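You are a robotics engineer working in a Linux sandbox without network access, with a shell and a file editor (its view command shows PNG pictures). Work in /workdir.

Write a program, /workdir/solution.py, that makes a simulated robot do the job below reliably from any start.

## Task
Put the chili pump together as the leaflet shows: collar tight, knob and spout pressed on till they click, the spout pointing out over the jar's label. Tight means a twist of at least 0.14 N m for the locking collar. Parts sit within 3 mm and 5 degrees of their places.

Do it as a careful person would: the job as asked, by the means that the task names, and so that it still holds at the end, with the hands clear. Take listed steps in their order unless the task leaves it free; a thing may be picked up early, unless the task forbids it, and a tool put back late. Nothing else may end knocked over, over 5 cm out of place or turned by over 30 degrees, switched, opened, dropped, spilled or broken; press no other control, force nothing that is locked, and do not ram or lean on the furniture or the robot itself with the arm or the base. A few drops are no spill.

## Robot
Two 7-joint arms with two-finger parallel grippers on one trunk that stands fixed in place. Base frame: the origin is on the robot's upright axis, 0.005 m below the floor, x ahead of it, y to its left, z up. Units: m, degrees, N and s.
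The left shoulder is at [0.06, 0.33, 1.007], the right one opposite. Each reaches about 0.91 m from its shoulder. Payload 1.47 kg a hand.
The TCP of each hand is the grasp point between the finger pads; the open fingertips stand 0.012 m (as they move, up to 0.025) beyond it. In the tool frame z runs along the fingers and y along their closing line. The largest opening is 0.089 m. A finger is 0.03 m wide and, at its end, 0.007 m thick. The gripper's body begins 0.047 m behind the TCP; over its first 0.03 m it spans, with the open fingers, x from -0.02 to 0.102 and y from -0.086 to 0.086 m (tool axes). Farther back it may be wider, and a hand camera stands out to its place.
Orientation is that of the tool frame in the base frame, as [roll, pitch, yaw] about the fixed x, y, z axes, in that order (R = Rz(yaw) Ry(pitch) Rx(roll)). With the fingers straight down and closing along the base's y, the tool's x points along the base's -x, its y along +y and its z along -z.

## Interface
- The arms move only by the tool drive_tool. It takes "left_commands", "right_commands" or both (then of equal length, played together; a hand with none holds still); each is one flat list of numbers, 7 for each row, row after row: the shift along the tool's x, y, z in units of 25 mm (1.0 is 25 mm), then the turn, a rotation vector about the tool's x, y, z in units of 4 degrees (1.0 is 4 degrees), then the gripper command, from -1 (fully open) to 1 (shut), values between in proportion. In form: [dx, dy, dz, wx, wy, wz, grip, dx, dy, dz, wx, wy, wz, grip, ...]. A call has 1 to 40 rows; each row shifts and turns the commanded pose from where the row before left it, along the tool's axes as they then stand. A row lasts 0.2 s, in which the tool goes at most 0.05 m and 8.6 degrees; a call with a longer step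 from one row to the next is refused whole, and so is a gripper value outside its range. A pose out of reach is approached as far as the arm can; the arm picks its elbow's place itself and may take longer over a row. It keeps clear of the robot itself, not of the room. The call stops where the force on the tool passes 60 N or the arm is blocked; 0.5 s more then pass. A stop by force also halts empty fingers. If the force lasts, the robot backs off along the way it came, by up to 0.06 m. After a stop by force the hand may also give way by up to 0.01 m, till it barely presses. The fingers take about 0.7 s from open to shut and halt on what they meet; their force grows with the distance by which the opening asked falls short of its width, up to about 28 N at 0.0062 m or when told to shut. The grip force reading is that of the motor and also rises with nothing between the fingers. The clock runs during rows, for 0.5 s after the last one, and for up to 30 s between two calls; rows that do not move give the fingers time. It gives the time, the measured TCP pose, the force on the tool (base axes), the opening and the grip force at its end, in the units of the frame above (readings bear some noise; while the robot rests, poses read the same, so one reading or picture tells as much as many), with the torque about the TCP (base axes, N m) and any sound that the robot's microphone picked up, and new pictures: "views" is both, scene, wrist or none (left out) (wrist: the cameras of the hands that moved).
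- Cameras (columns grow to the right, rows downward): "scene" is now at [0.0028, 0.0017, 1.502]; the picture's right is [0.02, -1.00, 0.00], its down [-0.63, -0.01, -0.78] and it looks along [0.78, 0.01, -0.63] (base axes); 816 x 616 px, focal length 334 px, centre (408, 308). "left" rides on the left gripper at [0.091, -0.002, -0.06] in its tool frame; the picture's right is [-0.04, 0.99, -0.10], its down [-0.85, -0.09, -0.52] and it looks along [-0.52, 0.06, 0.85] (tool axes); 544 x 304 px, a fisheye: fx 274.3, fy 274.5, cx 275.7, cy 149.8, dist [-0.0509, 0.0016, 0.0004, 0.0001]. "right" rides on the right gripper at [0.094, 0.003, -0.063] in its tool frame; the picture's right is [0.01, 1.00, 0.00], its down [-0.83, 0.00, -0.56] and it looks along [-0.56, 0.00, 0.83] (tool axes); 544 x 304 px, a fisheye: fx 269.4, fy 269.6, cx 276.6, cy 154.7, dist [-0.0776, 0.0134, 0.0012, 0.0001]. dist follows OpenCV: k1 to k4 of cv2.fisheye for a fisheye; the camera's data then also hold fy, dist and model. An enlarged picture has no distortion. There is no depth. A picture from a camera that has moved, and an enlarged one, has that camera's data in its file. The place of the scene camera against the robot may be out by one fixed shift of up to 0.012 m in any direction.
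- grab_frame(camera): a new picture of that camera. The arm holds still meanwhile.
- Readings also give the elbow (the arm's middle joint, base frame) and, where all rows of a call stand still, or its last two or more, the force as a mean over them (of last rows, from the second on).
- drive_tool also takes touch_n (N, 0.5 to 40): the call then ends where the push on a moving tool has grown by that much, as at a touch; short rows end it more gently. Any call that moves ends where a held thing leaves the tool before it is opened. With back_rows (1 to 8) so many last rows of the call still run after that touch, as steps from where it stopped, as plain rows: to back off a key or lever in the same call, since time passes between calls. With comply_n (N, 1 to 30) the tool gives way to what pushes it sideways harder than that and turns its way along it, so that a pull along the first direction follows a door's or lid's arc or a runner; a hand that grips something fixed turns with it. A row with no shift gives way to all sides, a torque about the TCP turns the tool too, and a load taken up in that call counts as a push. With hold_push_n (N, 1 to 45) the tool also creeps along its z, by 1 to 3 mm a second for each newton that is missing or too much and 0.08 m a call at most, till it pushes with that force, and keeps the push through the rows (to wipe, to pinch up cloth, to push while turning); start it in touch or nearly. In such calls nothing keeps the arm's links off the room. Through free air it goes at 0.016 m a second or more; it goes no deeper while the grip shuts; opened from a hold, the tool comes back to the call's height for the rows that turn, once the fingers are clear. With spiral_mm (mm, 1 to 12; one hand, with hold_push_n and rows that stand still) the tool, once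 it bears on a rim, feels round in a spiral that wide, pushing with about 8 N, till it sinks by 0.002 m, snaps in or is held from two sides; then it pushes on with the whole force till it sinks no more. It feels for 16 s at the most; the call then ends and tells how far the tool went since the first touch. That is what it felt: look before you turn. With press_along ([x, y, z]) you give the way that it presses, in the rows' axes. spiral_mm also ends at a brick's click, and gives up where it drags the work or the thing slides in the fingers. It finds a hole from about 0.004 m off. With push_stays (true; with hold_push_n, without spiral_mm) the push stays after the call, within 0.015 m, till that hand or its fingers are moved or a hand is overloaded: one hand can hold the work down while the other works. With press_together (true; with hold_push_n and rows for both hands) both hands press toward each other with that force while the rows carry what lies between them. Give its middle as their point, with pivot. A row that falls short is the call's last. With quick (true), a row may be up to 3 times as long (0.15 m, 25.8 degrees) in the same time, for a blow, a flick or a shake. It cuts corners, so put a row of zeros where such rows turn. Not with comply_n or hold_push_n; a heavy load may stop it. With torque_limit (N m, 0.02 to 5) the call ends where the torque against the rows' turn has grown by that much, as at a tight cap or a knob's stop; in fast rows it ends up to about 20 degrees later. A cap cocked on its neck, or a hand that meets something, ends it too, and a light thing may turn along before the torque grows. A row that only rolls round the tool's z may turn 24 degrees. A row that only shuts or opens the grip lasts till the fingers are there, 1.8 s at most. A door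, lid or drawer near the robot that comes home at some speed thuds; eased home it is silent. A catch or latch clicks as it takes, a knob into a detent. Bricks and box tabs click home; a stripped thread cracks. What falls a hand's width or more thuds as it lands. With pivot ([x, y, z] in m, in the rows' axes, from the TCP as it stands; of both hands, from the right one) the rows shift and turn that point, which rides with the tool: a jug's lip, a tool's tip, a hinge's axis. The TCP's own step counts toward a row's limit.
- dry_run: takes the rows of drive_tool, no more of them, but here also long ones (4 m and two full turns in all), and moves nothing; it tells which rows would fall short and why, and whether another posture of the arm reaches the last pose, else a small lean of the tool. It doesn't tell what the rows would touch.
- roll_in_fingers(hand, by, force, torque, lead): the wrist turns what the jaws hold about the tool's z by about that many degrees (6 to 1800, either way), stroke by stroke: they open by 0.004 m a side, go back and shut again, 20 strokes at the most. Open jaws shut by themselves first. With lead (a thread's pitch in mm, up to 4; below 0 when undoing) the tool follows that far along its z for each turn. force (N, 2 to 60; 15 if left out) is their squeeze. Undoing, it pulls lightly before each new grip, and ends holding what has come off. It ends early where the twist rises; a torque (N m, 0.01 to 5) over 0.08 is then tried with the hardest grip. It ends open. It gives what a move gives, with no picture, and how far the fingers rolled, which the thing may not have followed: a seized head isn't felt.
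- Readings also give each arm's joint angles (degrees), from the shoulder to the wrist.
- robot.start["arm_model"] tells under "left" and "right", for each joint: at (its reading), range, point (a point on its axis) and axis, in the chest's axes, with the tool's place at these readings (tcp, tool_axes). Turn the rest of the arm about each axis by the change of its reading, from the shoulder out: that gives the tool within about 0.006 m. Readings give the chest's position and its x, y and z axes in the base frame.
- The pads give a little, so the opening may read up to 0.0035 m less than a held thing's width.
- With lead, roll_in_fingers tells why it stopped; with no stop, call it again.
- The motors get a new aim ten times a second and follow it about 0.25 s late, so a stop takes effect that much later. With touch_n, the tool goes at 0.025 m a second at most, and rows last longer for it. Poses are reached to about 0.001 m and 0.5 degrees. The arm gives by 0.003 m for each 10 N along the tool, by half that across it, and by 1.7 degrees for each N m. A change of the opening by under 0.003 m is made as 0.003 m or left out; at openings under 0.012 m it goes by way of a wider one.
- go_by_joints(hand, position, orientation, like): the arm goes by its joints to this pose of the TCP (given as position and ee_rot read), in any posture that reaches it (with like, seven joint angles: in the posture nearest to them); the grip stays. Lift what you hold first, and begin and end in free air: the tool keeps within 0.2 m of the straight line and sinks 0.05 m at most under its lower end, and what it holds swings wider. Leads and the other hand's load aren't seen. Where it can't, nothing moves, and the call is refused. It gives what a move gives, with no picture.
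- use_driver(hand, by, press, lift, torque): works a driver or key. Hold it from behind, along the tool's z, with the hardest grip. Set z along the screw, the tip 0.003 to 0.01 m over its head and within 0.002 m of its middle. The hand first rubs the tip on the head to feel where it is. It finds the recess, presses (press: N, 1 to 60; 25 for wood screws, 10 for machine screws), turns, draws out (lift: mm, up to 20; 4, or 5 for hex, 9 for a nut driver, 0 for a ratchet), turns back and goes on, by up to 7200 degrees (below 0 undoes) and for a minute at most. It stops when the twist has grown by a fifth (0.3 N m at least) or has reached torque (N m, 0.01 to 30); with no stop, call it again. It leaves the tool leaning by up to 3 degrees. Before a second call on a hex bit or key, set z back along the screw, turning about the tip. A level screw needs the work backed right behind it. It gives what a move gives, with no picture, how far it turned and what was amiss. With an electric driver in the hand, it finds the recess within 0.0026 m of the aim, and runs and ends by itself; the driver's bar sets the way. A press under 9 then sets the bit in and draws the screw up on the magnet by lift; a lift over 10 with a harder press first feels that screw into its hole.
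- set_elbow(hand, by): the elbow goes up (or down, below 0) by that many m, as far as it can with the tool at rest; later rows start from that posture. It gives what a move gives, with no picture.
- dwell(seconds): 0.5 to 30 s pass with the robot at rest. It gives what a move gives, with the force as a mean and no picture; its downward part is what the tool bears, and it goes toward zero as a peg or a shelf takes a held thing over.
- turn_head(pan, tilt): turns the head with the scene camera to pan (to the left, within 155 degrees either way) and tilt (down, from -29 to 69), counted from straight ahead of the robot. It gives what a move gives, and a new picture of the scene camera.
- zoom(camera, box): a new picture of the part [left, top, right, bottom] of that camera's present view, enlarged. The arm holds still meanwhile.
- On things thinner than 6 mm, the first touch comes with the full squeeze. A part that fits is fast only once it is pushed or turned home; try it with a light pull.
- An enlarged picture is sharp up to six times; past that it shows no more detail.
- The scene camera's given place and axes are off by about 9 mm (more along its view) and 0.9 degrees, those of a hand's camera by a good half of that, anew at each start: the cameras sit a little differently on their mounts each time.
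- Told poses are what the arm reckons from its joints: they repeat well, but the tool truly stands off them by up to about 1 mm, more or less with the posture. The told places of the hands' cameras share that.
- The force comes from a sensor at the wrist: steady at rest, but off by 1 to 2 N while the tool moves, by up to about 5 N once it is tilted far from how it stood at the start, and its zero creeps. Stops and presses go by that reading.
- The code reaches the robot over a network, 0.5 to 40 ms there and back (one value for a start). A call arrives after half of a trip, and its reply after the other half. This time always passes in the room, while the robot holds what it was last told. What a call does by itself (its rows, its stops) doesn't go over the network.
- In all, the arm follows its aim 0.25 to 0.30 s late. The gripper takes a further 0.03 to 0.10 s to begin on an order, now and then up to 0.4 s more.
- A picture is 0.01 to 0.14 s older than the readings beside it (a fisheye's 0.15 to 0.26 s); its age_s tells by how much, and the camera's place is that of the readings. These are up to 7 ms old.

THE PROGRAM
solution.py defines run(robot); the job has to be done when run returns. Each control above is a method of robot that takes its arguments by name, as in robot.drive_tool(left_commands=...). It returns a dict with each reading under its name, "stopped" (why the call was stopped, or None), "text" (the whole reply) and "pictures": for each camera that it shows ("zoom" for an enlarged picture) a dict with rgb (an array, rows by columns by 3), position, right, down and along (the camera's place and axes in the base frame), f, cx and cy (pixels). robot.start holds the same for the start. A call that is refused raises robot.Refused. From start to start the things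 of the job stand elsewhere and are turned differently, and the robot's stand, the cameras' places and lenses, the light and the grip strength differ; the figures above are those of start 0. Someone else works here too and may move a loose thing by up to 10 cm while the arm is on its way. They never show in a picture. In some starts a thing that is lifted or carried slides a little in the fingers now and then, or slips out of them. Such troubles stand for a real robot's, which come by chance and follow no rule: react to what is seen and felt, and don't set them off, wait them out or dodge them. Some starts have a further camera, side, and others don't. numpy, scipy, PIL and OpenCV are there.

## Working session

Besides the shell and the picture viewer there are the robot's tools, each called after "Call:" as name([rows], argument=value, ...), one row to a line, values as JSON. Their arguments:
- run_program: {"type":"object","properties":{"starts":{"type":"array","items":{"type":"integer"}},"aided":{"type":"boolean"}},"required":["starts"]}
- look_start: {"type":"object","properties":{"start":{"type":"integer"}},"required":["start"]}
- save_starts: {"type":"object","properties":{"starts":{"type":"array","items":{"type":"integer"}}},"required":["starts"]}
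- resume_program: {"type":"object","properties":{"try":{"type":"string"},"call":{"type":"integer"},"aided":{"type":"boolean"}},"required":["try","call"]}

Start 0 reads:
time_s: 0.0
left_position: [0.4195, 0.1954, 1.0475]
left_ee_rot: [-179.9, 0.0, -180.0]
left_force: [0.0, 0.0, 0.0]
left_torque: [0.0, 0.0, 0.0]
left_gripper_width: 0.0889
left_finger_force: 0.1
left_joint angles: [72.0, -26.4, -41.8, 121.8, -17.6, 79.0, -143.3]
left_elbow: [0.0641, 0.4321, 1.2871]
right_position: [0.2771, -0.528, 1.0945]
right_ee_rot: [-179.9, 0.0, 180.0]
right_force: [0.0, 0.0, 0.0]
right_torque: [0.0, 0.0, 0.0]
right_gripper_width: 0.0889
right_finger_force: 0.0
right_joint angles: [-47.2, -35.6, 3.3, 127.6, 1.9, 87.9, 135.4]
right_elbow: [-0.0249, -0.2341, 1.2759]
chest position: [0.0, 0.0, 1.0071]
chest axes: [[1.0, 0.0, 0.0], [0.0, 1.0, 0.0], [0.0, 0.0, 1.0]]
head pan, tilt: [0.9, 39.1]
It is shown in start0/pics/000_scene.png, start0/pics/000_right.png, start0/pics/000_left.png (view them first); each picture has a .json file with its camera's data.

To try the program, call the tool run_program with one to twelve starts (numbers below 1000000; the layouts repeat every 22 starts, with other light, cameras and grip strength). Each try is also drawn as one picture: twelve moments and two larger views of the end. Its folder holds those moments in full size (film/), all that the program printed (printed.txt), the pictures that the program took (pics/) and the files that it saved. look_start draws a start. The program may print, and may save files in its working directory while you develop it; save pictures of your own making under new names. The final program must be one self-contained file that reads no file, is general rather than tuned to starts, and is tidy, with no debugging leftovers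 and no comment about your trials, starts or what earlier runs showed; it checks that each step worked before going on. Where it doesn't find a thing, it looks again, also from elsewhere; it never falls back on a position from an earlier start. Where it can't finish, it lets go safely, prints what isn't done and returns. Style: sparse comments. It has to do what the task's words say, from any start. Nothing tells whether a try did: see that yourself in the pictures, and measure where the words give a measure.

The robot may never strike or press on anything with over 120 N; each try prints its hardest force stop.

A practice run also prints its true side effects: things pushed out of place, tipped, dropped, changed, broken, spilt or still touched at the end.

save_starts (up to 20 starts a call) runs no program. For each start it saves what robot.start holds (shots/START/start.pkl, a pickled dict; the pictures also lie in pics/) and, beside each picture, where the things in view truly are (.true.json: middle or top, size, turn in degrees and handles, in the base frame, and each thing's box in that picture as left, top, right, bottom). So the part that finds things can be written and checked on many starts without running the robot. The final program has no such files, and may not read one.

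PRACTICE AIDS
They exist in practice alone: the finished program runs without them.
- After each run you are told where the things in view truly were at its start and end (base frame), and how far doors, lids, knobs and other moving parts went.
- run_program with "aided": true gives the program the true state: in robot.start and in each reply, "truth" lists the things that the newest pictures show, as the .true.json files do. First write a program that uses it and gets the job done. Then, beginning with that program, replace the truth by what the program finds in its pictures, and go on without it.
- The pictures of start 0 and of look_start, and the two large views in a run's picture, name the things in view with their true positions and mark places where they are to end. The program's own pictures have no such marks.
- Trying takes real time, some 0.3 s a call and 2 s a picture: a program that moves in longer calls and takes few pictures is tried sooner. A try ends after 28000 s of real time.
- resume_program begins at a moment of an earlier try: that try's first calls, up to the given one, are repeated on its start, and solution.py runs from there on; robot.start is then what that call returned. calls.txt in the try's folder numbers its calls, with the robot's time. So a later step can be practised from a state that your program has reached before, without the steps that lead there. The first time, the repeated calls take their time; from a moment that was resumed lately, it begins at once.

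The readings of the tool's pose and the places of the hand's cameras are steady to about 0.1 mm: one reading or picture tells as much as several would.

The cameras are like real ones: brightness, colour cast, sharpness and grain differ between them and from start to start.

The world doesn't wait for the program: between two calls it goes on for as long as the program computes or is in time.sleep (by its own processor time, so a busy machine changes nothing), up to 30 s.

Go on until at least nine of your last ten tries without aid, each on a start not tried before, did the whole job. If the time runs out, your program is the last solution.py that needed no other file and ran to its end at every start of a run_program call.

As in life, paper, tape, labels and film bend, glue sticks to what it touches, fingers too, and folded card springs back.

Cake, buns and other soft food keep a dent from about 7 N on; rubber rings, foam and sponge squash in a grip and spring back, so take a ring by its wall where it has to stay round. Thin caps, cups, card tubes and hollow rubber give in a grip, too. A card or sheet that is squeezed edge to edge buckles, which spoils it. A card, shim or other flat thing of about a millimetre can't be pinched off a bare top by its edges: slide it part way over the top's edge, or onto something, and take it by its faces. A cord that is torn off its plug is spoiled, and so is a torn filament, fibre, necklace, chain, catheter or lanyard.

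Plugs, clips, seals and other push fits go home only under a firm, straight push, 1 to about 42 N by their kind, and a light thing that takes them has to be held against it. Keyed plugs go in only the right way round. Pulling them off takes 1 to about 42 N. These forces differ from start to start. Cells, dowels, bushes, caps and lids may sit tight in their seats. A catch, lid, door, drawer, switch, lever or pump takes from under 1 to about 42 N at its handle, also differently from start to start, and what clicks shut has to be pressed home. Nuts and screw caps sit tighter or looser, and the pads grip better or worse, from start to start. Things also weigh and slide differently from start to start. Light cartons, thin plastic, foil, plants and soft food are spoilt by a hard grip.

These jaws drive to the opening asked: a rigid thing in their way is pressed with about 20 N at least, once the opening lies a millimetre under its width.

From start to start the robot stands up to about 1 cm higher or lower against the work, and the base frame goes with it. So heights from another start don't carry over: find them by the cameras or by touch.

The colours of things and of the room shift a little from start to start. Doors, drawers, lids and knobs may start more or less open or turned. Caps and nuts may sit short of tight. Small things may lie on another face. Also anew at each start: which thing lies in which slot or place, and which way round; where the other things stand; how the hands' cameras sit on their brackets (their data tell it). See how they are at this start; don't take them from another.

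```bash
cd /workdir; ls -laR . | head -50; cat start0/pics/*.json; nproc; free -g
```

```text
.:
total 16
drwxr-xr-x  4 agent agent 4096 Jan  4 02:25 .
drwxr-xr-x 22 root  root  4096 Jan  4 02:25 ..
drwxr-xr-x  2 agent agent 4096 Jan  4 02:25 pics
drwxr-xr-x  3 agent agent 4096 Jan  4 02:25 start0

./pics:
total 8
drwxr-xr-x 2 agent agent 4096 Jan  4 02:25 .
drwxr-xr-x 4 agent agent 4096 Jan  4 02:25 ..

./start0:
total 12
drwxr-xr-x 3 agent agent 4096 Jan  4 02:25 .
drwxr-xr-x 4 agent agent 4096 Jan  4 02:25 ..
drwxr-xr-x 2 agent agent 4096 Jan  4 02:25 pics

./start0/pics:
total 1024
drwxr-xr-x 2 agent agent   4096 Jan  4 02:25 .
drwxr-xr-x 3 agent agent   4096 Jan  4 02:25 ..
-rw-r--r-- 1 agent agent    271 Jan  1  1970 000_left.json
-rw-r--r-- 1 agent agent 187694 Jan  1  1970 000_left.png
-rw-r--r-- 1 agent agent    270 Jan  1  1970 000_right.json
-rw-r--r-- 1 agent agent 257173 Jan  1  1970 000_right.png
-rw-r--r-- 1 agent agent    197 Jan  1  1970 000_scene.json
-rw-r--r-- 1 agent agent 581068 Jan  1  1970 000_scene.png
{"position": [0.329, 0.1938, 1.1066], "right": [0.0451, 0.9939, 0.1007], "down": [0.85, -0.0912, 0.5188], "along": [0.5248, 0.0622, -0.8489], "f": 274.3, "cx": 275.7, "cy": 149.8, "fy": 274.5, "dist": [-0.0509, 0.0016, 0.0004, 0.0001], "model": "fisheye", "age_s": 0.183}{"position": [0.1829, -0.5245, 1.1571], "right": [-0.0054, 1.0, 0.0004], "down": [0.8319, 0.0043, 0.555], "along": [0.555, 0.0034, -0.8319], "f": 269.4, "cx": 276.6, "cy": 154.7, "fy": 269.6, "dist": [-0.0776, 0.0134, 0.0012, 0.0001], "model": "fisheye", "age_s": 0.211}{"position": [0.0028, 0.0017, 1.502], "right": [0.0158, -0.9999, 0.0], "down": [-0.6304, -0.0099, -0.7762], "along": [0.7761, 0.0122, -0.6305], "f": 333.6, "cx": 408.0, "cy": 308.0, "age_s": 0.016}2
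               total        used        free      shared  buff/cache   available
Mem:               3           0           3           0           0           3
Swap:              0           0           0
```

View /workdir/start0/pics/000_scene.png

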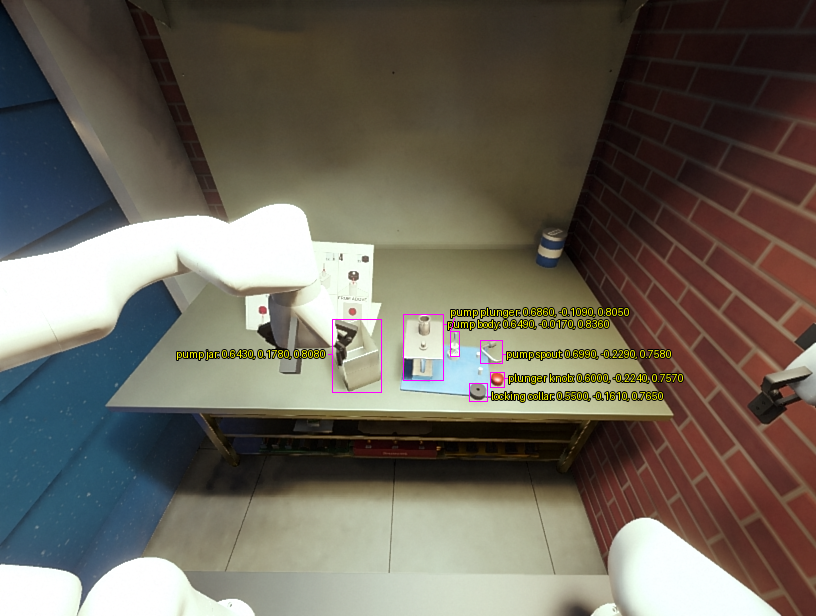

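View /workdir/start0/pics/000_right.png

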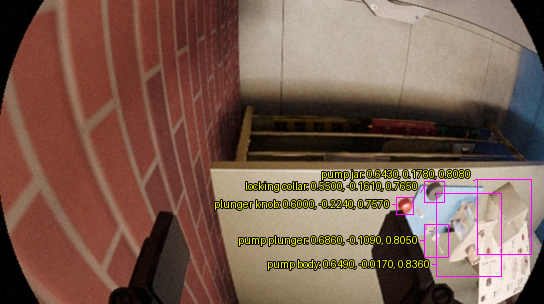

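View /workdir/start0/pics/000_left.png

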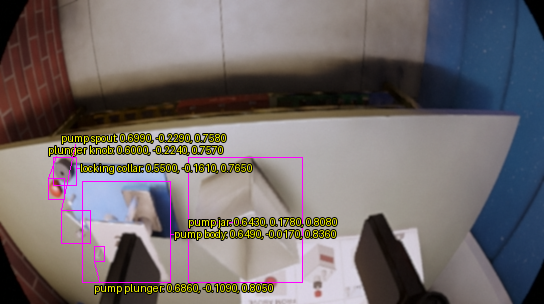

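Call:
save_starts(starts=[0,1,2,3,4,5,6,7,8,9,10,11,12,13,14,15,16,17,18,19])

```text
shots/0: start.pkl, pics/000_scene.true.json, pics/000_right.true.json, pics/000_left.true.json
shots/1: start.pkl, pics/000_scene.true.json, pics/000_right.true.json, pics/000_left.true.json
shots/2: start.pkl, pics/000_scene.true.json, pics/000_right.true.json, pics/000_left.true.json
shots/3: start.pkl, pics/000_scene.true.json, pics/000_right.true.json, pics/000_left.true.json
shots/4: start.pkl, pics/000_scene.true.json, pics/000_right.true.json, pics/000_left.true.json
shots/5: start.pkl, pics/000_scene.true.json, pics/000_right.true.json, pics/000_left.true.json
shots/6: start.pkl, pics/000_scene.true.json, pics/000_right.true.json, pics/000_left.true.json
shots/7: start.pkl, pics/000_scene.true.json, pics/000_right.true.json, pics/000_left.true.json
shots/8: start.pkl, pics/000_scene.true.json, pics/000_right.true.json, pics/000_left.true.json
shots/9: start.pkl, pics/000_scene.true.json, pics/000_right.true.json, pics/000_left.true.json
shots/10: start.pkl, pics/000_scene.true.json, pics/000_right.true.json, pics/000_left.true.json
shots/11: start.pkl, pics/000_scene.true.json, pics/000_right.true.json, pics/000_left.true.json
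shots/12: start.pkl, pics/000_scene.true.json, pics/000_right.true.json, pics/000_left.true.json
shots/13: start.pkl, pics/000_scene.true.json, pics/000_right.true.json, pics/000_left.true.json
shots/14: start.pkl, pics/000_scene.true.json, pics/000_right.true.json, pics/000_left.true.json
shots/15: start.pkl, pics/000_scene.true.json, pics/000_right.true.json, pics/000_left.true.json
shots/16: start.pkl, pics/000_scene.true.json, pics/000_right.true.json, pics/000_left.true.json
shots/17: start.pkl, pics/000_scene.true.json, pics/000_right.true.json, pics/000_left.true.json
shots/18: start.pkl, pics/000_scene.true.json, pics/000_right.true.json, pics/000_left.true.json
shots/19: start.pkl, pics/000_scene.true.json, pics/000_right.true.json, pics/000_left.true.json
```

```bash
cd /workdir; ls shots shots/0 shots/0/pics; cat shots/0/pics/*scene*.true.json; python3 -c "
import pickle
d=pickle.load(open('shots/0/start.pkl','rb'))
for k,v in d.items():
    if k!='pictures': print(k,v)
"
```

```text
shots:
0
1
10
11
12
13
14
15
16
17
18
19
2
3
4
5
6
7
8
9

shots/0:
pics
start.pkl

shots/0/pics:
000_left.json
000_left.png
000_left.true.json
000_right.json
000_right.png
000_right.true.json
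000_scene.json
000_scene.png
000_scene.true.json
{"time_s": 0.0, "things": [{"name": "pump jar", "centre": [0.643, 0.178, 0.808], "size": [0.1, 0.14, 0.125], "yaw": 117.0, "tilt": 0, "foot_top_z": [0.745, 0.87], "box": [332, 319, 381, 392]}, {"name": "pump body", "centre": [0.649, -0.017, 0.836], "size": [0.104, 0.144, 0.162], "yaw": -94.0, "tilt": 0, "foot_top_z": [0.755, 0.917], "box": [403, 314, 443, 380]}, {"name": "pump plunger", "centre": [0.686, -0.109, 0.805], "size": [0.024, 0.024, 0.1], "yaw": -11.0, "tilt": 0, "foot_top_z": [0.755, 0.855], "box": [450, 331, 459, 356]}, {"name": "locking collar", "centre": [0.55, -0.161, 0.765], "size": [0.044, 0.044, 0.019], "yaw": 146.0, "tilt": 0, "foot_top_z": [0.755, 0.774], "box": [469, 383, 487, 401]}, {"name": "plunger knob", "centre": [0.6, -0.224, 0.757], "size": [0.036, 0.036, 0.023], "yaw": 2.0, "tilt": 0, "foot_top_z": [0.745, 0.768], "box": [490, 372, 504, 387]}, {"name": "pump spout", "centre": [0.699, -0.229, 0.758], "size": [0.022, 0.082, 0.063], "yaw": -84.0, "tilt": 84, "foot_top_z": [0.742, 0.775], "box": [480, 340, 502, 363]}]}stopped None
text time_s: 0.0
left_position: [0.4195, 0.1954, 1.0475]
left_ee_rot: [-179.9, 0.0, -180.0]
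left_force: [0.0, 0.0, 0.0]
left_torque: [0.0, 0.0, 0.0]
left_gripper_width: 0.0889
left_finger_force: 0.1
left_joint angles: [72.0, -26.4, -41.8, 121.8, -17.6, 79.0, -143.3]
left_elbow: [0.0641, 0.4321, 1.2871]
right_position: [0.2771, -0.528, 1.0945]
right_ee_rot: [-179.9, 0.0, 180.0]
right_force: [0.0, 0.0, 0.0]
right_torque: [0.0, 0.0, 0.0]
right_gripper_width: 0.0889
right_finger_force: 0.0
right_joint angles: [-47.2, -35.6, 3.3, 127.6, 1.9, 87.9, 135.4]
right_elbow: [-0.0249, -0.2341, 1.2759]
chest position: [0.0, 0.0, 1.0071]
chest axes: [[1.0, 0.0, 0.0], [0.0, 1.0, 0.0], [0.0, 0.0, 1.0]]
head pan, tilt: [0.9, 39.1]
time_s 0.0
left_position [0.4195, 0.1954, 1.0475]
left_ee_rot [-179.9, 0.0, -180.0]
left_force [0.0, 0.0, 0.0]
left_torque [0.0, 0.0, 0.0]
left_gripper_width 0.0889
left_finger_force 0.1
left_joint angles [72.0, -26.4, -41.8, 121.8, -17.6, 79.0, -143.3]
left_elbow [0.0641, 0.4321, 1.2871]
right_position [0.2771, -0.528, 1.0945]
right_ee_rot [-179.9, 0.0, 180.0]
right_force [0.0, 0.0, 0.0]
right_torque [0.0, 0.0, 0.0]
right_gripper_width 0.0889
right_finger_force 0.0
right_joint angles [-47.2, -35.6, 3.3, 127.6, 1.9, 87.9, 135.4]
right_elbow [-0.0249, -0.2341, 1.2759]
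chest position [0.0, 0.0, 1.0071]
chest axes [[1.0, 0.0, 0.0], [0.0, 1.0, 0.0], [0.0, 0.0, 1.0]]
head pan, tilt [0.9, 39.1]
arm_model {'left': {'at': [71.98, -26.45, -41.84, 121.81, -17.56, 79.02, -143.26], 'range': [[-175.0, 175.0], [-116.0, 118.0], [-175.0, 175.0], [-3.0, 181.0], [-175.0, 175.0], [-95.0, 178.0], [-175.0, 175.0]], 'point': [[0.06, 0.33, 0.0], [0.06, 0.33, 0.0], [0.0196, 0.4541, 0.2623], [0.0638, 0.4316, 0.2798], [0.3586, 0.241, 0.2872], [0.3586, 0.241, 0.2872], [0.4195, 0.1955, 0.1903]], 'axis': [[0.0, 0.0, -1.0], [0.9509, 0.3094, 0.0], [0.1378, -0.4236, -0.8953], [0.5237, 0.7984, -0.2971], [-0.7871, 0.5869, 0.1899], [0.5976, 0.8018, -0.001], [0.0002, 0.0011, 1.0]], 'slides': [False, False, False, False, False, False, False], 'tcp': [0.4195, 0.1954, 0.0405], 'tool_axes': [[-1.0, -0.0008, 0.0002], [-0.0008, 1.0, -0.0011], [-0.0002, -0.0011, -1.0]]}, 'right': {'at': [-47.21, -35.61, 3.31, 127.57, 1.85, 87.89, 135.37], 'range': [[-175.0, 175.0], [-116.0, 118.0], [-175.0, 175.0], [-3.0, 181.0], [-175.0, 175.0], [-95.0, 178.0], [-175.0, 175.0]], 'point': [[0.06, -0.33, 0.0], [0.06, -0.33, 0.0], [-0.0559, -0.2048, 0.2382], [-0.0247, -0.234, 0.2687], [0.2228, -0.4743, 0.3342], [0.2228, -0.4743, 0.3342], [0.277, -0.5279, 0.2373]], 'axis': [[0.0, 0.0, 1.0], [0.7339, 0.6793, 0.0], [-0.3955, 0.4273, 0.813], [0.7007, 0.7126, -0.0336], [0.7118, -0.7015, -0.0349], [0.7019, 0.7122, -0.0013], [0.0005, -0.0023, -1.0]], 'slides': [False, False, False, False, False, False, False], 'tcp': [0.2771, -0.5282, 0.0875], 'tool_axes': [[-1.0, -0.0009, -0.0005], [-0.0009, 1.0, -0.0023], [0.0005, -0.0023, -1.0]]}}
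```

Call:
save_starts(starts=[20,21,22,23,24,25,26,27,28,29,30,31,32,33,34,35,36,37,38,39])

```text
shots/20: start.pkl, pics/000_scene.true.json, pics/000_right.true.json, pics/000_left.true.json
shots/21: start.pkl, pics/000_scene.true.json, pics/000_right.true.json, pics/000_left.true.json
shots/22: start.pkl, pics/000_scene.true.json, pics/000_right.true.json, pics/000_left.true.json
shots/23: start.pkl, pics/000_scene.true.json, pics/000_right.true.json, pics/000_left.true.json
shots/24: start.pkl, pics/000_scene.true.json, pics/000_right.true.json, pics/000_left.true.json
shots/25: start.pkl, pics/000_scene.true.json, pics/000_right.true.json, pics/000_left.true.json
shots/26: start.pkl, pics/000_scene.true.json, pics/000_right.true.json, pics/000_left.true.json
shots/27: start.pkl, pics/000_scene.true.json, pics/000_right.true.json, pics/000_left.true.json
shots/28: start.pkl, pics/000_scene.true.json, pics/000_right.true.json, pics/000_left.true.json
shots/29: start.pkl, pics/000_scene.true.json, pics/000_right.true.json, pics/000_left.true.json
shots/30: start.pkl, pics/000_scene.true.json, pics/000_right.true.json, pics/000_left.true.json
shots/31: start.pkl, pics/000_scene.true.json, pics/000_right.true.json, pics/000_left.true.json
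shots/32: start.pkl, pics/000_scene.true.json, pics/000_right.true.json, pics/000_left.true.json
shots/33: start.pkl, pics/000_scene.true.json, pics/000_right.true.json, pics/000_left.true.json
shots/34: start.pkl, pics/000_scene.true.json, pics/000_right.true.json, pics/000_left.true.json
shots/35: start.pkl, pics/000_scene.true.json, pics/000_right.true.json, pics/000_left.true.json
shots/36: start.pkl, pics/000_scene.true.json, pics/000_right.true.json, pics/000_left.true.json
shots/37: start.pkl, pics/000_scene.true.json, pics/000_right.true.json, pics/000_left.true.json
shots/38: start.pkl, pics/000_scene.true.json, pics/000_right.true.json, pics/000_left.true.json
shots/39: start.pkl, pics/000_scene.true.json, pics/000_right.true.json, pics/000_left.true.json
```

```bash
cd /workdir; mkdir -p dev view; cat > dev/tab.py <<'E'
import json,pickle,glob
from PIL import Image
import numpy as np
for s in range(40):
    d=pickle.load(open(f'shots/{s}/start.pkl','rb'))
    T={}
    for f in glob.glob(f'shots/{s}/pics/*.true.json'):
        for t in json.load(open(f))['things']: T[t['name']]=t
    print(s,list(d['pictures']),d['left_position'],d['right_position'],d['head pan, tilt'],d['chest position'])
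    for n,t in T.items(): print('    ',n,t['centre'],t['size'],t['yaw'],t['tilt'],t['foot_top_z'],[k for k in t if k not in('name','centre','size','yaw','tilt','foot_top_z','box')])
E
python3 dev/tab.py | head -170
```

```text
0 ['scene', 'right', 'left'] [0.4195, 0.1954, 1.0475] [0.2771, -0.528, 1.0945] [0.9, 39.1] [0.0, 0.0, 1.0071]
     pump jar [0.643, 0.178, 0.808] [0.1, 0.14, 0.125] 117.0 0 [0.745, 0.87] []
     pump body [0.649, -0.017, 0.836] [0.104, 0.144, 0.162] -94.0 0 [0.755, 0.917] []
     pump plunger [0.686, -0.109, 0.805] [0.024, 0.024, 0.1] -11.0 0 [0.755, 0.855] []
     locking collar [0.55, -0.161, 0.765] [0.044, 0.044, 0.019] 146.0 0 [0.755, 0.774] []
     plunger knob [0.6, -0.224, 0.757] [0.036, 0.036, 0.023] 2.0 0 [0.745, 0.768] []
     pump spout [0.699, -0.229, 0.758] [0.022, 0.082, 0.063] -84.0 84 [0.742, 0.775] []
1 ['scene', 'right', 'left'] [0.349, 0.1772, 1.1058] [0.3724, -0.5808, 1.074] [-1.2, 38.2] [-0.0001, -0.0002, 1.007]
     pump jar [0.674, 0.216, 0.797] [0.1, 0.14, 0.125] 154.0 0 [0.734, 0.859] []
     pump body [0.695, -0.015, 0.825] [0.104, 0.144, 0.162] 93.0 0 [0.744, 0.906] []
     pump plunger [0.691, -0.096, 0.794] [0.024, 0.024, 0.1] 169.0 0 [0.744, 0.844] []
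     locking collar [0.569, -0.004, 0.754] [0.044, 0.044, 0.019] 104.0 0 [0.744, 0.763] []
     plunger knob [0.584, -0.14, 0.756] [0.036, 0.036, 0.023] -34.0 0 [0.744, 0.767] []
     pump spout [0.714, -0.251, 0.743] [0.022, 0.082, 0.063] 159.0 99 [0.726, 0.76] []
2 ['scene', 'right', 'left'] [0.4054, 0.224, 1.038] [0.3763, -0.577, 1.0646] [-6.9, 55.5] [-0.0, -0.0001, 1.0072]
     pump jar [0.688, 0.164, 0.808] [0.1, 0.14, 0.125] -40.0 0 [0.746, 0.871] []
     pump body [0.66, 0.007, 0.837] [0.104, 0.144, 0.162] 94.0 0 [0.756, 0.918] []
     pump plunger [0.718, -0.089, 0.806] [0.024, 0.024, 0.1] 130.0 0 [0.756, 0.856] []
     locking collar [0.628, -0.095, 0.765] [0.044, 0.044, 0.019] 15.0 0 [0.756, 0.775] []
     plunger knob [0.553, -0.007, 0.757] [0.036, 0.036, 0.023] 130.0 0 [0.746, 0.769] []
     pump spout [0.705, -0.184, 0.764] [0.022, 0.082, 0.063] -92.0 107 [0.743, 0.785] []
3 ['scene', 'right', 'left'] [0.3855, 0.0684, 1.0904] [0.3553, -0.2967, 1.0974] [-15.6, 48.5] [0.0001, -0.0001, 1.0069]
     pump jar [0.618, 0.017, 0.803] [0.1, 0.14, 0.125] 100.0 0 [0.74, 0.865] []
     pump body [0.59, -0.163, 0.831] [0.104, 0.144, 0.162] 68.0 0 [0.75, 0.912] []
     pump plunger [0.618, -0.277, 0.8] [0.024, 0.024, 0.1] -96.0 0 [0.75, 0.85] []
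     locking collar [0.512, -0.245, 0.76] [0.044, 0.044, 0.019] -152.0 0 [0.75, 0.769] []
     plunger knob [0.482, -0.298, 0.762] [0.036, 0.036, 0.023] -166.0 0 [0.75, 0.773] []
     pump spout [0.594, -0.413, 0.753] [0.022, 0.082, 0.063] -118.0 109 [0.73, 0.775] []
     pump parts board [0.581, -0.245, 0.758] [0.25, 0.18, 0.034] -108.0 0 [0.74, 0.775] []
4 ['scene', 'right', 'left'] [0.3581, 0.1582, 1.1183] [0.4213, -0.1929, 1.0674] [2.8, 49.0] [-0.0001, -0.0001, 1.0068]
     pump jar [0.715, 0.149, 0.805] [0.1, 0.14, 0.125] 136.0 0 [0.743, 0.868] []
     pump body [0.695, -0.054, 0.834] [0.104, 0.144, 0.162] -155.0 0 [0.753, 0.915] []
     pump plunger [0.744, -0.171, 0.803] [0.024, 0.024, 0.1] -25.0 0 [0.753, 0.853] []
     locking collar [0.687, -0.178, 0.762] [0.044, 0.044, 0.019] 142.0 0 [0.753, 0.772] []
     plunger knob [0.612, -0.253, 0.764] [0.036, 0.036, 0.023] 85.0 0 [0.753, 0.776] []
     pump spout [0.705, -0.301, 0.756] [0.022, 0.082, 0.063] -146.0 114 [0.731, 0.781] []
     pump parts board [0.7, -0.147, 0.76] [0.25, 0.18, 0.034] -94.0 0 [0.743, 0.777] []
5 ['scene', 'right', 'left'] [0.3928, 0.2443, 1.0574] [0.4275, -0.1766, 1.0731] [10.9, 42.2] [0.0003, -0.0001, 1.007]
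     pump jar [0.644, 0.246, 0.806] [0.1, 0.14, 0.125] -9.0 0 [0.744, 0.869] []
     pump body [0.689, 0.036, 0.835] [0.104, 0.144, 0.162] -127.0 0 [0.754, 0.916] []
     pump plunger [0.694, -0.081, 0.804] [0.024, 0.024, 0.1] -55.0 0 [0.754, 0.854] []
     locking collar [0.551, -0.019, 0.753] [0.044, 0.044, 0.019] -111.0 0 [0.744, 0.763] []
     plunger knob [0.595, -0.177, 0.765] [0.036, 0.036, 0.023] -73.0 0 [0.754, 0.777] []
     pump spout [0.721, -0.18, 0.759] [0.022, 0.082, 0.063] 31.0 101 [0.733, 0.786] []
     pump parts board [0.656, -0.069, 0.761] [0.25, 0.18, 0.034] -120.0 0 [0.744, 0.778] []
6 ['scene', 'right', 'left'] [0.4186, 0.1975, 1.0255] [0.463, -0.2016, 1.0784] [-4.0, 35.5] [-0.0, 0.0, 1.0071]
     pump jar [0.659, 0.2, 0.801] [0.1, 0.14, 0.125] -153.0 0 [0.738, 0.863] []
     pump body [0.646, -0.005, 0.829] [0.104, 0.144, 0.162] 105.0 0 [0.748, 0.91] []
     pump plunger [0.695, -0.071, 0.798] [0.024, 0.024, 0.1] 125.0 0 [0.748, 0.848] []
     locking collar [0.73, -0.124, 0.758] [0.044, 0.044, 0.019] 29.0 0 [0.748, 0.767] []
     plunger knob [0.523, -0.188, 0.75] [0.036, 0.036, 0.023] 76.0 0 [0.738, 0.761] []
     pump spout [0.649, -0.153, 0.757] [0.022, 0.082, 0.063] -33.0 99 [0.74, 0.774] []
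     pump parts board [0.65, -0.05, 0.756] [0.25, 0.18, 0.034] -91.0 0 [0.738, 0.773] []
7 ['scene', 'right', 'left'] [0.4377, 0.1495, 1.039] [0.407, -0.2189, 1.0778] [-4.4, 47.2] [0.0, -0.0001, 1.007]
     pump jar [0.638, 0.122, 0.805] [0.1, 0.14, 0.125] -135.0 0 [0.742, 0.867] []
     pump body [0.616, -0.068, 0.833] [0.104, 0.144, 0.162] 103.0 0 [0.752, 0.914] []
     pump plunger [0.684, -0.142, 0.802] [0.024, 0.024, 0.1] 7.0 0 [0.752, 0.852] []
     locking collar [0.738, -0.136, 0.759] [0.044, 0.044, 0.019] -7.0 21 [0.74, 0.777] []
     plunger knob [0.601, -0.193, 0.764] [0.036, 0.036, 0.023] -100.0 0 [0.752, 0.775] []
     pump spout [0.731, -0.228, 0.754] [0.022, 0.082, 0.063] -10.0 108 [0.732, 0.776] []
     pump parts board [0.636, -0.129, 0.76] [0.25, 0.18, 0.034] -81.0 0 [0.742, 0.777] []
8 ['scene', 'right', 'left'] [0.4071, 0.3855, 1.046] [0.5199, -0.0303, 1.0334] [21.4, 46.6] [0.0, 0.0001, 1.0071]
     pump jar [0.527, 0.41, 0.807] [0.1, 0.14, 0.125] -163.0 0 [0.745, 0.87] []
     pump body [0.571, 0.248, 0.836] [0.104, 0.144, 0.162] -74.0 0 [0.755, 0.917] []
     pump plunger [0.646, 0.158, 0.805] [0.024, 0.024, 0.1] -151.0 0 [0.755, 0.855] []
     locking collar [0.722, 0.125, 0.759] [0.044, 0.044, 0.019] 45.0 14 [0.743, 0.776] []
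     plunger knob [0.626, 0.104, 0.766] [0.036, 0.036, 0.023] -1.0 0 [0.755, 0.778] []
     pump spout [0.694, 0.029, 0.753] [0.022, 0.082, 0.063] 97.0 99 [0.736, 0.77] []
     pump parts board [0.597, 0.166, 0.762] [0.25, 0.18, 0.034] -76.0 0 [0.745, 0.779] []
9 ['scene', 'right', 'left'] [0.4416, 0.139, 1.0489] [0.3622, -0.1482, 1.1061] [-2.7, 44.4] [0.0001, 0.0, 1.0071]
     pump jar [0.727, 0.158, 0.797] [0.1, 0.14, 0.125] -60.0 0 [0.735, 0.86] []
     pump body [0.702, -0.05, 0.826] [0.104, 0.144, 0.162] 84.0 0 [0.745, 0.907] []
     pump plunger [0.746, -0.142, 0.795] [0.024, 0.024, 0.1] 91.0 0 [0.745, 0.845] []
     locking collar [0.657, -0.154, 0.754] [0.044, 0.044, 0.019] -63.0 0 [0.745, 0.764] []
     plunger knob [0.58, -0.232, 0.746] [0.036, 0.036, 0.023] -54.0 0 [0.735, 0.758] []
     pump spout [0.692, -0.305, 0.743] [0.022, 0.082, 0.063] -154.0 99 [0.726, 0.76] []
10 ['scene', 'right', 'left'] [0.4041, 0.2242, 1.0326] [0.3558, -0.6002, 1.0567] [11.5, 55.0] [-0.0001, -0.0001, 1.007]
     pump jar [0.692, 0.164, 0.807] [0.1, 0.14, 0.125] 66.0 0 [0.744, 0.869] []
     pump body [0.714, -0.018, 0.835] [0.104, 0.144, 0.162] -27.0 0 [0.754, 0.916] []
     pump plunger [0.717, -0.138, 0.804] [0.024, 0.024, 0.1] -107.0 0 [0.754, 0.854] []
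     locking collar [0.58, -0.029, 0.764] [0.044, 0.044, 0.019] -4.0 0 [0.754, 0.773] []
     plunger knob [0.616, -0.165, 0.766] [0.036, 0.036, 0.023] -54.0 0 [0.754, 0.777] []
     pump spout [0.709, -0.257, 0.759] [0.022, 0.082, 0.063] -50.0 94 [0.739, 0.779] []
11 ['scene', 'right', 'left'] [0.3884, 0.0488, 1.0667] [0.39, -0.249, 1.0643] [-6.6, 49.9] [0.0, -0.0001, 1.007]
     pump jar [0.625, 0.007, 0.797] [0.1, 0.14, 0.125] -54.0 0 [0.734, 0.859] []
     pump body [0.573, -0.175, 0.825] [0.104, 0.144, 0.162] 75.0 0 [0.744, 0.906] []
     pump plunger [0.602, -0.278, 0.794] [0.024, 0.024, 0.1] 100.0 0 [0.744, 0.844] []
     locking collar [0.476, -0.275, 0.754] [0.044, 0.044, 0.019] -22.0 0 [0.744, 0.763] []
     plunger knob [0.473, -0.342, 0.756] [0.036, 0.036, 0.023] 34.0 0 [0.744, 0.767] []
     pump spout [0.664, -0.391, 0.743] [0.022, 0.082, 0.063] 15.0 99 [0.726, 0.76] []
     pump parts board [0.561, -0.249, 0.752] [0.25, 0.18, 0.034] -101.0 0 [0.734, 0.769] []
12 ['scene', 'right', 'left'] [0.4032, 0.2267, 1.1017] [0.4212, -0.1905, 1.0372] [14.1, 48.2] [0.0001, -0.0001, 1.0071]
     pump jar [0.653, 0.182, 0.808] [0.1, 0.14, 0.125] -117.0 0 [0.746, 0.871] []
     pump body [0.616, -0.024, 0.837] [0.104, 0.144, 0.162] 81.0 0 [0.756, 0.918] []
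     pump plunger [0.671, -0.123, 0.806] [0.024, 0.024, 0.1] 18.0 0 [0.756, 0.856] []
     locking collar [0.59, -0.161, 0.765] [0.044, 0.044, 0.019] -81.0 0 [0.756, 0.775] []
     plunger knob [0.74, -0.09, 0.757] [0.036, 0.036, 0.023] -1.0 0 [0.746, 0.769] []
     pump spout [0.749, -0.233, 0.754] [0.022, 0.082, 0.063] -7.0 99 [0.738, 0.771] []
     pump parts board [0.627, -0.102, 0.763] [0.25, 0.18, 0.034] -91.0 0 [0.746, 0.78] []
13 ['scene', 'right', 'left'] [0.4442, 0.1313, 1.0294] [0.3809, -0.2632, 1.0955] [-6.0, 47.5] [0.0001, 0.0001, 1.0068]
     pump jar [0.614, 0.053, 0.797] [0.1, 0.14, 0.125] 127.0 0 [0.734, 0.859] []
     pump body [0.605, -0.096, 0.825] [0.104, 0.144, 0.162] -87.0 0 [0.744, 0.906] []
     pump plunger [0.659, -0.197, 0.794] [0.024, 0.024, 0.1] 169.0 0 [0.744, 0.844] []
     locking collar [0.705, -0.225, 0.754] [0.044, 0.044, 0.019] -155.0 0 [0.744, 0.763] []
     plunger knob [0.602, -0.188, 0.756] [0.036, 0.036, 0.023] -48.0 0 [0.744, 0.767] []
     pump spout [0.58, -0.355, 0.743] [0.022, 0.082, 0.063] 170.0 99 [0.726, 0.759] []
     pump parts board [0.613, -0.18, 0.752] [0.25, 0.18, 0.034] -86.0 0 [0.734, 0.769] []
14 ['scene', 'right', 'left'] [0.4125, 0.2093, 1.0729] [0.2868, -0.5165, 1.084] [-0.2, 35.2] [-0.0, 0.0001, 1.0069]
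     pump jar [0.753, 0.192, 0.807] [0.1, 0.14, 0.125] 151.0 0 [0.745, 0.87] []
     pump body [0.66, 0.024, 0.836] [0.104, 0.144, 0.162] 83.0 0 [0.755, 0.917] []
     pump plunger [0.678, -0.087, 0.805] [0.024, 0.024, 0.1] 138.0 0 [0.755, 0.855] []
     locking collar [0.602, -0.075, 0.764] [0.044, 0.044, 0.019] -16.0 0 [0.755, 0.774] []
     plunger knob [0.582, -0.13, 0.766] [0.036, 0.036, 0.023] 107.0 0 [0.755, 0.778] []
     pump spout [0.658, -0.165, 0.763] [0.022, 0.082, 0.063] 124.0 99 [0.746, 0.78] []
15 ['scene', 'right', 'left'] [0.3876, 0.0549, 1.0586] [0.4476, -0.2753, 1.0807] [-12.0, 45.5] [0.0, -0.0, 1.0069]
     pump jar [0.665, 0.035, 0.806] [0.1, 0.14, 0.125] 82.0 0 [0.744, 0.869] []
     pump body [0.707, -0.176, 0.835] [0.104, 0.144, 0.162] 10.0 0 [0.754, 0.916] []
     pump plunger [0.738, -0.28, 0.804] [0.024, 0.024, 0.1] 124.0 0 [0.754, 0.854] []
     locking collar [0.629, -0.287, 0.763] [0.044, 0.044, 0.019] -87.0 0 [0.754, 0.773] []
     plunger knob [0.628, -0.355, 0.765] [0.036, 0.036, 0.023] 173.0 0 [0.754, 0.777] []
     pump spout [0.773, -0.383, 0.757] [0.022, 0.082, 0.063] -64.0 99 [0.733, 0.78] []
     pump parts board [0.701, -0.249, 0.761] [0.25, 0.18, 0.034] -106.0 0 [0.744, 0.778] []
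16 ['scene', 'right', 'left'] [0.4208, 0.1921, 1.0871] [0.4106, -0.213, 1.065] [-4.8, 46.8] [0.0001, 0.0, 1.007]
     pump jar [0.658, 0.128, 0.804] [0.1, 0.14, 0.125] 70.0 0 [0.741, 0.866] []
     pump body [0.664, -0.09, 0.832] [0.104, 0.144, 0.162] 108.0 0 [0.751, 0.913] []
     pump plunger [0.755, -0.165, 0.801] [0.024, 0.024, 0.1] 8.0 0 [0.751, 0.851] []
     locking collar [0.64, -0.242, 0.761] [0.044, 0.044, 0.019] -79.0 0 [0.751, 0.77] []
     plunger knob [0.729, -0.212, 0.763] [0.036, 0.036, 0.023] 64.0 0 [0.751, 0.774] []
     pump spout [0.833, -0.252, 0.755] [0.022, 0.082, 0.063] -28.0 86 [0.741, 0.768] []
     pump parts board [0.706, -0.161, 0.759] [0.25, 0.18, 0.034] -71.0 0 [0.741, 0.776] []
17 ['scene', 'right', 'left'] [0.4965, 0.4407, 1.0627] [0.4625, -0.0166, 1.1018] [14.6, 47.0] [-0.0001, -0.0001, 1.0069]
     pump jar [0.659, 0.332, 0.799] [0.1, 0.14, 0.125] 90.0 0 [0.736, 0.861] []
     pump body [0.614, 0.148, 0.827] [0.104, 0.144, 0.162] 148.0 0 [0.746, 0.908] []
     pump plunger [0.664, 0.082, 0.796] [0.024, 0.024, 0.1] -83.0 0 [0.746, 0.846] []
     locking collar [0.529, 0.085, 0.756] [0.044, 0.044, 0.019] 118.0 0 [0.746, 0.765] []
     plunger knob [0.731, 0.161, 0.748] [0.036, 0.036, 0.023] 10.0 0 [0.736, 0.759] []
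     pump spout [0.635, 0.003, 0.754] [0.022, 0.082, 0.063] 17.0 99 [0.738, 0.771] []
     pump parts board [0.617, 0.094, 0.753] [0.25, 0.18, 0.034] -81.0 0 [0.736, 0.771] []
     pump leaflet [0.807, 0.58, 0.869] [0.42, 0.193, 0.265] -74.0 0 [0.736, 1.001] []
18 ['scene', 'right', 'left'] [0.3581, 0.1573, 1.1089] [0.3638, -0.5912, 1.0213] [0.3, 44.7] [-0.0, -0.0003, 1.007]
     pump jar [0.683, 0.198, 0.799] [0.1, 0.14, 0.125] 87.0 0 [0.736, 0.861] []
     pump body [0.695, 0.084, 0.816] [0.104, 0.144, 0.162] -93.0 42 [0.72, 0.911] []
     pump plunger [0.723, -0.132, 0.796] [0.024, 0.024, 0.1] -21.0 0 [0.746, 0.846] []
     locking collar [0.684, -0.205, 0.756] [0.044, 0.044, 0.019] 107.0 0 [0.746, 0.765] []
     plunger knob [0.594, -0.154, 0.758] [0.036, 0.036, 0.023] 114.0 0 [0.746, 0.769] []
     pump spout [0.801, -0.196, 0.745] [0.022, 0.082, 0.063] 150.0 99 [0.728, 0.761] []
19 ['scene', 'right', 'left'] [0.3683, 0.1332, 1.1067] [0.2695, -0.5351, 1.0295] [4.6, 47.6] [0.0, 0.0001, 1.0071]
     pump jar [0.718, 0.147, 0.808] [0.1, 0.14, 0.125] 26.0 0 [0.745, 0.87] []
     pump body [0.625, -0.068, 0.836] [0.104, 0.144, 0.162] 177.0 0 [0.755, 0.917] []
     pump plunger [0.639, -0.166, 0.805] [0.024, 0.024, 0.1] 109.0 0 [0.755, 0.855] []
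     locking collar [0.528, -0.148, 0.765] [0.044, 0.044, 0.019] 165.0 0 [0.755, 0.774] []
     plunger knob [0.571, -0.19, 0.767] [0.036, 0.036, 0.023] -74.0 0 [0.755, 0.778] []
     pump spout [0.702, -0.207, 0.754] [0.022, 0.082, 0.063] 18.0 99 [0.737, 0.77] []
20 ['scene', 'right', 'left'] [0.3788, 0.0985, 1.1117] [0.4304, -0.3094, 1.0401] [-5.5, 45.2] [-0.0, -0.0001, 1.007]
     pump jar [0.638, 0.058, 0.804] [0.1, 0.14, 0.125] 57.0 0 [0.742, 0.867] []
     pump body [0.715, -0.119, 0.833] [0.104, 0.144, 0.162] 81.0 0 [0.752, 0.914] []
     pump plunger [0.727, -0.225, 0.802] [0.024, 0.024, 0.1] 16.0 0 [0.752, 0.852] []
     locking collar [0.615, -0.201, 0.761] [0.044, 0.044, 0.019] -39.0 0 [0.752, 0.771] []
     plunger knob [0.582, -0.281, 0.763] [0.036, 0.036, 0.023] 29.0 0 [0.752, 0.775] []
     pump spout [0.759, -0.347, 0.755] [0.022, 0.082, 0.063] -91.0 114 [0.73, 0.78] []
     pump parts board [0.688, -0.195, 0.759] [0.25, 0.18, 0.034] -102.0 0 [0.742, 0.776] []
21 ['scene', 'right', 'left'] [0.3453, 0.1856, 1.1115] [0.3601, -0.1538, 1.1085] [1.4, 46.1] [-0.0, -0.0, 1.0071]
     pump jar [0.64, 0.215, 0.804] [0.1, 0.14, 0.125] 158.0 0 [0.741, 0.866] []
     pump body [0.632, 0.038, 0.832] [0.104, 0.144, 0.162] -133.0 0 [0.751, 0.913] []
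     pump plunger [0.67, -0.069, 0.801] [0.024, 0.024, 0.1] -78.0 0 [0.751, 0.851] []
     locking collar [0.57, -0.038, 0.761] [0.044, 0.044, 0.019] 44.0 0 [0.751, 0.77] []
     plunger knob [0.692, -0.13, 0.763] [0.036, 0.036, 0.023] 62.0 0 [0.751, 0.774] []
     pump spout [0.614, -0.248, 0.75] [0.022, 0.082, 0.063] 115.0 99 [0.733, 0.766] []
22 ['scene', 'right', 'left'] [0.3701, 0.1277, 1.12] [0.2761, -0.5292, 1.0259] [8.2, 48.2] [-0.0, 0.0, 1.007]
     pump jar [0.643, 0.178, 0.808] [0.1, 0.14, 0.125] 117.0 0 [0.745, 0.87] []Traceback (most recent call last):
  File "/workdir/dev/tab.py", line 10, in <module>
    for n,t in T.items(): print('    ',n,t['centre'],t['size'],t['yaw'],t['tilt'],t['foot_top_z'],[k for k in t if k not in('name','centre','size','yaw','tilt','foot_top_z','box')])
                          ~~~~~^^^^^^^^^^^^^^^^^^^^^^^^^^^^^^^^^^^^^^^^^^^^^^^^^^^^^^^^^^^^^^^^^^^^^^^^^^^^^^^^^^^^^^^^^^^^^^^^^^^^^^^^^^^^^^^^^^^^^^^^^^^^^^^^^^^^^^^^^^^^^^^^^^^^^^
BrokenPipeError: [Errno 32] Broken pipe
```

```bash
cd /workdir; python3 dev/tab.py | tail -n +169 | grep -v "^  " ; python3 dev/tab.py | tail -n +169 | head -30; cat > solution.py <<'E'
import numpy as np
def run(robot):
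    r=robot.drive_tool(left_commands=[0.3,1.5,0,0,0,0,-1]*10, views='scene')
    print(r['text'])
    print({k:(type(v)) for k,v in r.items()})
    print({k:(v if k!='rgb' else v.shape) for k,v in r['pictures']['scene'].items()})
    for box in ([235,230,385,345],[240,235,320,295],[300,235,380,295],[240,280,320,340],[300,280,380,340],[320,300,520,410],[320,300,400,400],[390,305,470,395],[440,320,520,410]):
        z=robot.zoom(camera='scene',box=box)
        print({k:(v if k!='rgb' else v.shape) for k,v in z['pictures']['zoom'].items()})
    print(z['text'])
E
```

```text
22 ['scene', 'right', 'left'] [0.3701, 0.1277, 1.12] [0.2761, -0.5292, 1.0259] [8.2, 48.2] [-0.0, 0.0, 1.007]
23 ['scene', 'right', 'left'] [0.4274, 0.1773, 1.0671] [0.3736, -0.1176, 1.1023] [-1.7, 45.5] [0.0001, -0.0001, 1.007]
24 ['scene', 'right', 'left'] [0.3991, 0.2338, 1.0649] [0.376, -0.5762, 1.095] [0.4, 45.2] [-0.0001, -0.0, 1.0071]
25 ['scene', 'right', 'left'] [0.3871, 0.0603, 1.0661] [0.4126, -0.2991, 1.0319] [-12.6, 47.6] [0.0002, -0.0001, 1.007]
26 ['scene', 'right', 'left'] [0.3786, 0.1001, 1.1184] [0.3399, -0.6159, 1.1158] [-2.7, 43.6] [-0.0001, -0.0001, 1.0071]
27 ['scene', 'right', 'left'] [0.3436, 0.1877, 1.122] [0.2921, -0.5101, 1.1094] [-0.3, 40.2] [-0.0002, -0.0001, 1.0071]
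28 ['scene', 'right', 'left'] [0.4123, 0.2103, 1.058] [0.4363, -0.154, 1.0327] [10.4, 38.3] [-0.0002, -0.0, 1.0069]
29 ['scene', 'right', 'left'] [0.4142, 0.2073, 1.0665] [0.3432, -0.6132, 1.0521] [1.3, 47.4] [0.0001, 0.0, 1.0071]
30 ['scene', 'right', 'left'] [0.3929, 0.5063, 1.0793] [0.3396, -0.4204, 1.1517] [21.6, 46.7] [0.0001, 0.0, 1.0071]
31 ['scene', 'right', 'left'] [0.4264, 0.1807, 1.0028] [0.4286, -0.1746, 1.0369] [-8.3, 43.0] [-0.0, 0.0, 1.0071]
32 ['scene', 'right', 'left'] [0.364, 0.1463, 1.0882] [0.4215, -0.1918, 1.067] [-4.5, 44.7] [-0.0001, -0.0, 1.0069]
33 ['scene', 'right', 'left'] [0.4533, 0.0956, 1.022] [0.528, -0.3722, 1.0214] [-8.8, 49.4] [-0.0001, 0.0, 1.007]
34 ['scene', 'right', 'left'] [0.4013, 0.2314, 1.1073] [0.3675, -0.5866, 1.0648] [1.8, 47.4] [-0.0001, -0.0001, 1.0068]
35 ['scene', 'right', 'left'] [0.4418, 0.1382, 1.0526] [0.3849, -0.2568, 1.0806] [-10.4, 48.0] [0.0001, 0.0, 1.0071]
36 ['scene', 'right', 'left'] [0.4089, 0.2165, 1.0774] [0.4563, -0.1905, 1.0322] [0.5, 45.1] [-0.0001, -0.0001, 1.007]
37 ['scene', 'right', 'left'] [0.3811, 0.0904, 1.0869] [0.4447, -0.264, 1.0688] [-13.7, 46.2] [-0.0002, -0.0, 1.007]
38 ['scene', 'right', 'left'] [0.4164, 0.2022, 1.0768] [0.4121, -0.2103, 1.0234] [-0.9, 45.0] [0.0001, -0.0, 1.007]
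39 ['scene', 'right', 'left'] [0.4368, 0.4426, 1.0456] [0.4601, -0.0493, 1.0287] [10.3, 47.3] [0.0001, 0.0001, 1.0069]
22 ['scene', 'right', 'left'] [0.3701, 0.1277, 1.12] [0.2761, -0.5292, 1.0259] [8.2, 48.2] [-0.0, 0.0, 1.007]
     pump jar [0.643, 0.178, 0.808] [0.1, 0.14, 0.125] 117.0 0 [0.745, 0.87] []
     pump body [0.649, -0.017, 0.836] [0.104, 0.144, 0.162] -94.0 0 [0.755, 0.917] []
     pump plunger [0.686, -0.109, 0.805] [0.024, 0.024, 0.1] -11.0 0 [0.755, 0.855] []
     locking collar [0.55, -0.161, 0.765] [0.044, 0.044, 0.019] 146.0 0 [0.755, 0.774] []
     plunger knob [0.6, -0.224, 0.757] [0.036, 0.036, 0.023] 2.0 0 [0.745, 0.768] []
     pump spout [0.699, -0.229, 0.758] [0.022, 0.082, 0.063] -83.0 84 [0.742, 0.775] []
23 ['scene', 'right', 'left'] [0.4274, 0.1773, 1.0671] [0.3736, -0.1176, 1.1023] [-1.7, 45.5] [0.0001, -0.0001, 1.007]
     pump jar [0.674, 0.215, 0.797] [0.1, 0.14, 0.125] 154.0 0 [0.734, 0.859] []
     pump body [0.695, -0.015, 0.825] [0.104, 0.144, 0.162] 93.0 0 [0.744, 0.906] []
     pump plunger [0.691, -0.097, 0.794] [0.024, 0.024, 0.1] 169.0 0 [0.744, 0.844] []
     locking collar [0.569, -0.004, 0.754] [0.044, 0.044, 0.019] 104.0 0 [0.744, 0.763] []
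     plunger knob [0.584, -0.14, 0.756] [0.036, 0.036, 0.023] -34.0 0 [0.744, 0.767] []
     pump spout [0.713, -0.253, 0.743] [0.022, 0.082, 0.063] 159.0 99 [0.726, 0.76] []
24 ['scene', 'right', 'left'] [0.3991, 0.2338, 1.0649] [0.376, -0.5762, 1.095] [0.4, 45.2] [-0.0001, -0.0, 1.0071]
     pump jar [0.688, 0.164, 0.808] [0.1, 0.14, 0.125] -40.0 0 [0.746, 0.871] []
     pump body [0.66, 0.007, 0.837] [0.104, 0.144, 0.162] 94.0 0 [0.756, 0.918] []
     pump plunger [0.718, -0.089, 0.806] [0.024, 0.024, 0.1] 130.0 0 [0.756, 0.856] []
     locking collar [0.628, -0.095, 0.765] [0.044, 0.044, 0.019] 15.0 0 [0.756, 0.775] []
     plunger knob [0.553, -0.006, 0.757] [0.036, 0.036, 0.023] 130.0 0 [0.746, 0.769] []
     pump spout [0.705, -0.184, 0.764] [0.022, 0.082, 0.063] -92.0 107 [0.743, 0.785] []
25 ['scene', 'right', 'left'] [0.3871, 0.0603, 1.0661] [0.4126, -0.2991, 1.0319] [-12.6, 47.6] [0.0002, -0.0001, 1.007]
     pump jar [0.618, 0.017, 0.803] [0.1, 0.14, 0.125] 100.0 0 [0.74, 0.865] []
     pump body [0.59, -0.163, 0.831] [0.104, 0.144, 0.162] 68.0 0 [0.75, 0.912] []
     pump plunger [0.618, -0.277, 0.8] [0.024, 0.024, 0.1] -96.0 0 [0.75, 0.85] []
     locking collar [0.512, -0.245, 0.76] [0.044, 0.044, 0.019] -152.0 0 [0.75, 0.769] []
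     plunger knob [0.482, -0.298, 0.762] [0.036, 0.036, 0.023] -166.0 0 [0.75, 0.773] []
     pump spout [0.595, -0.413, 0.753] [0.022, 0.082, 0.063] -117.0 109 [0.73, 0.775] []
     pump parts board [0.581, -0.245, 0.758] [0.25, 0.18, 0.034] -108.0 0 [0.74, 0.775] []
26 ['scene', 'right', 'left'] [0.3786, 0.1001, 1.1184] [0.3399, -0.6159, 1.1158] [-2.7, 43.6] [-0.0001, -0.0001, 1.0071]
```

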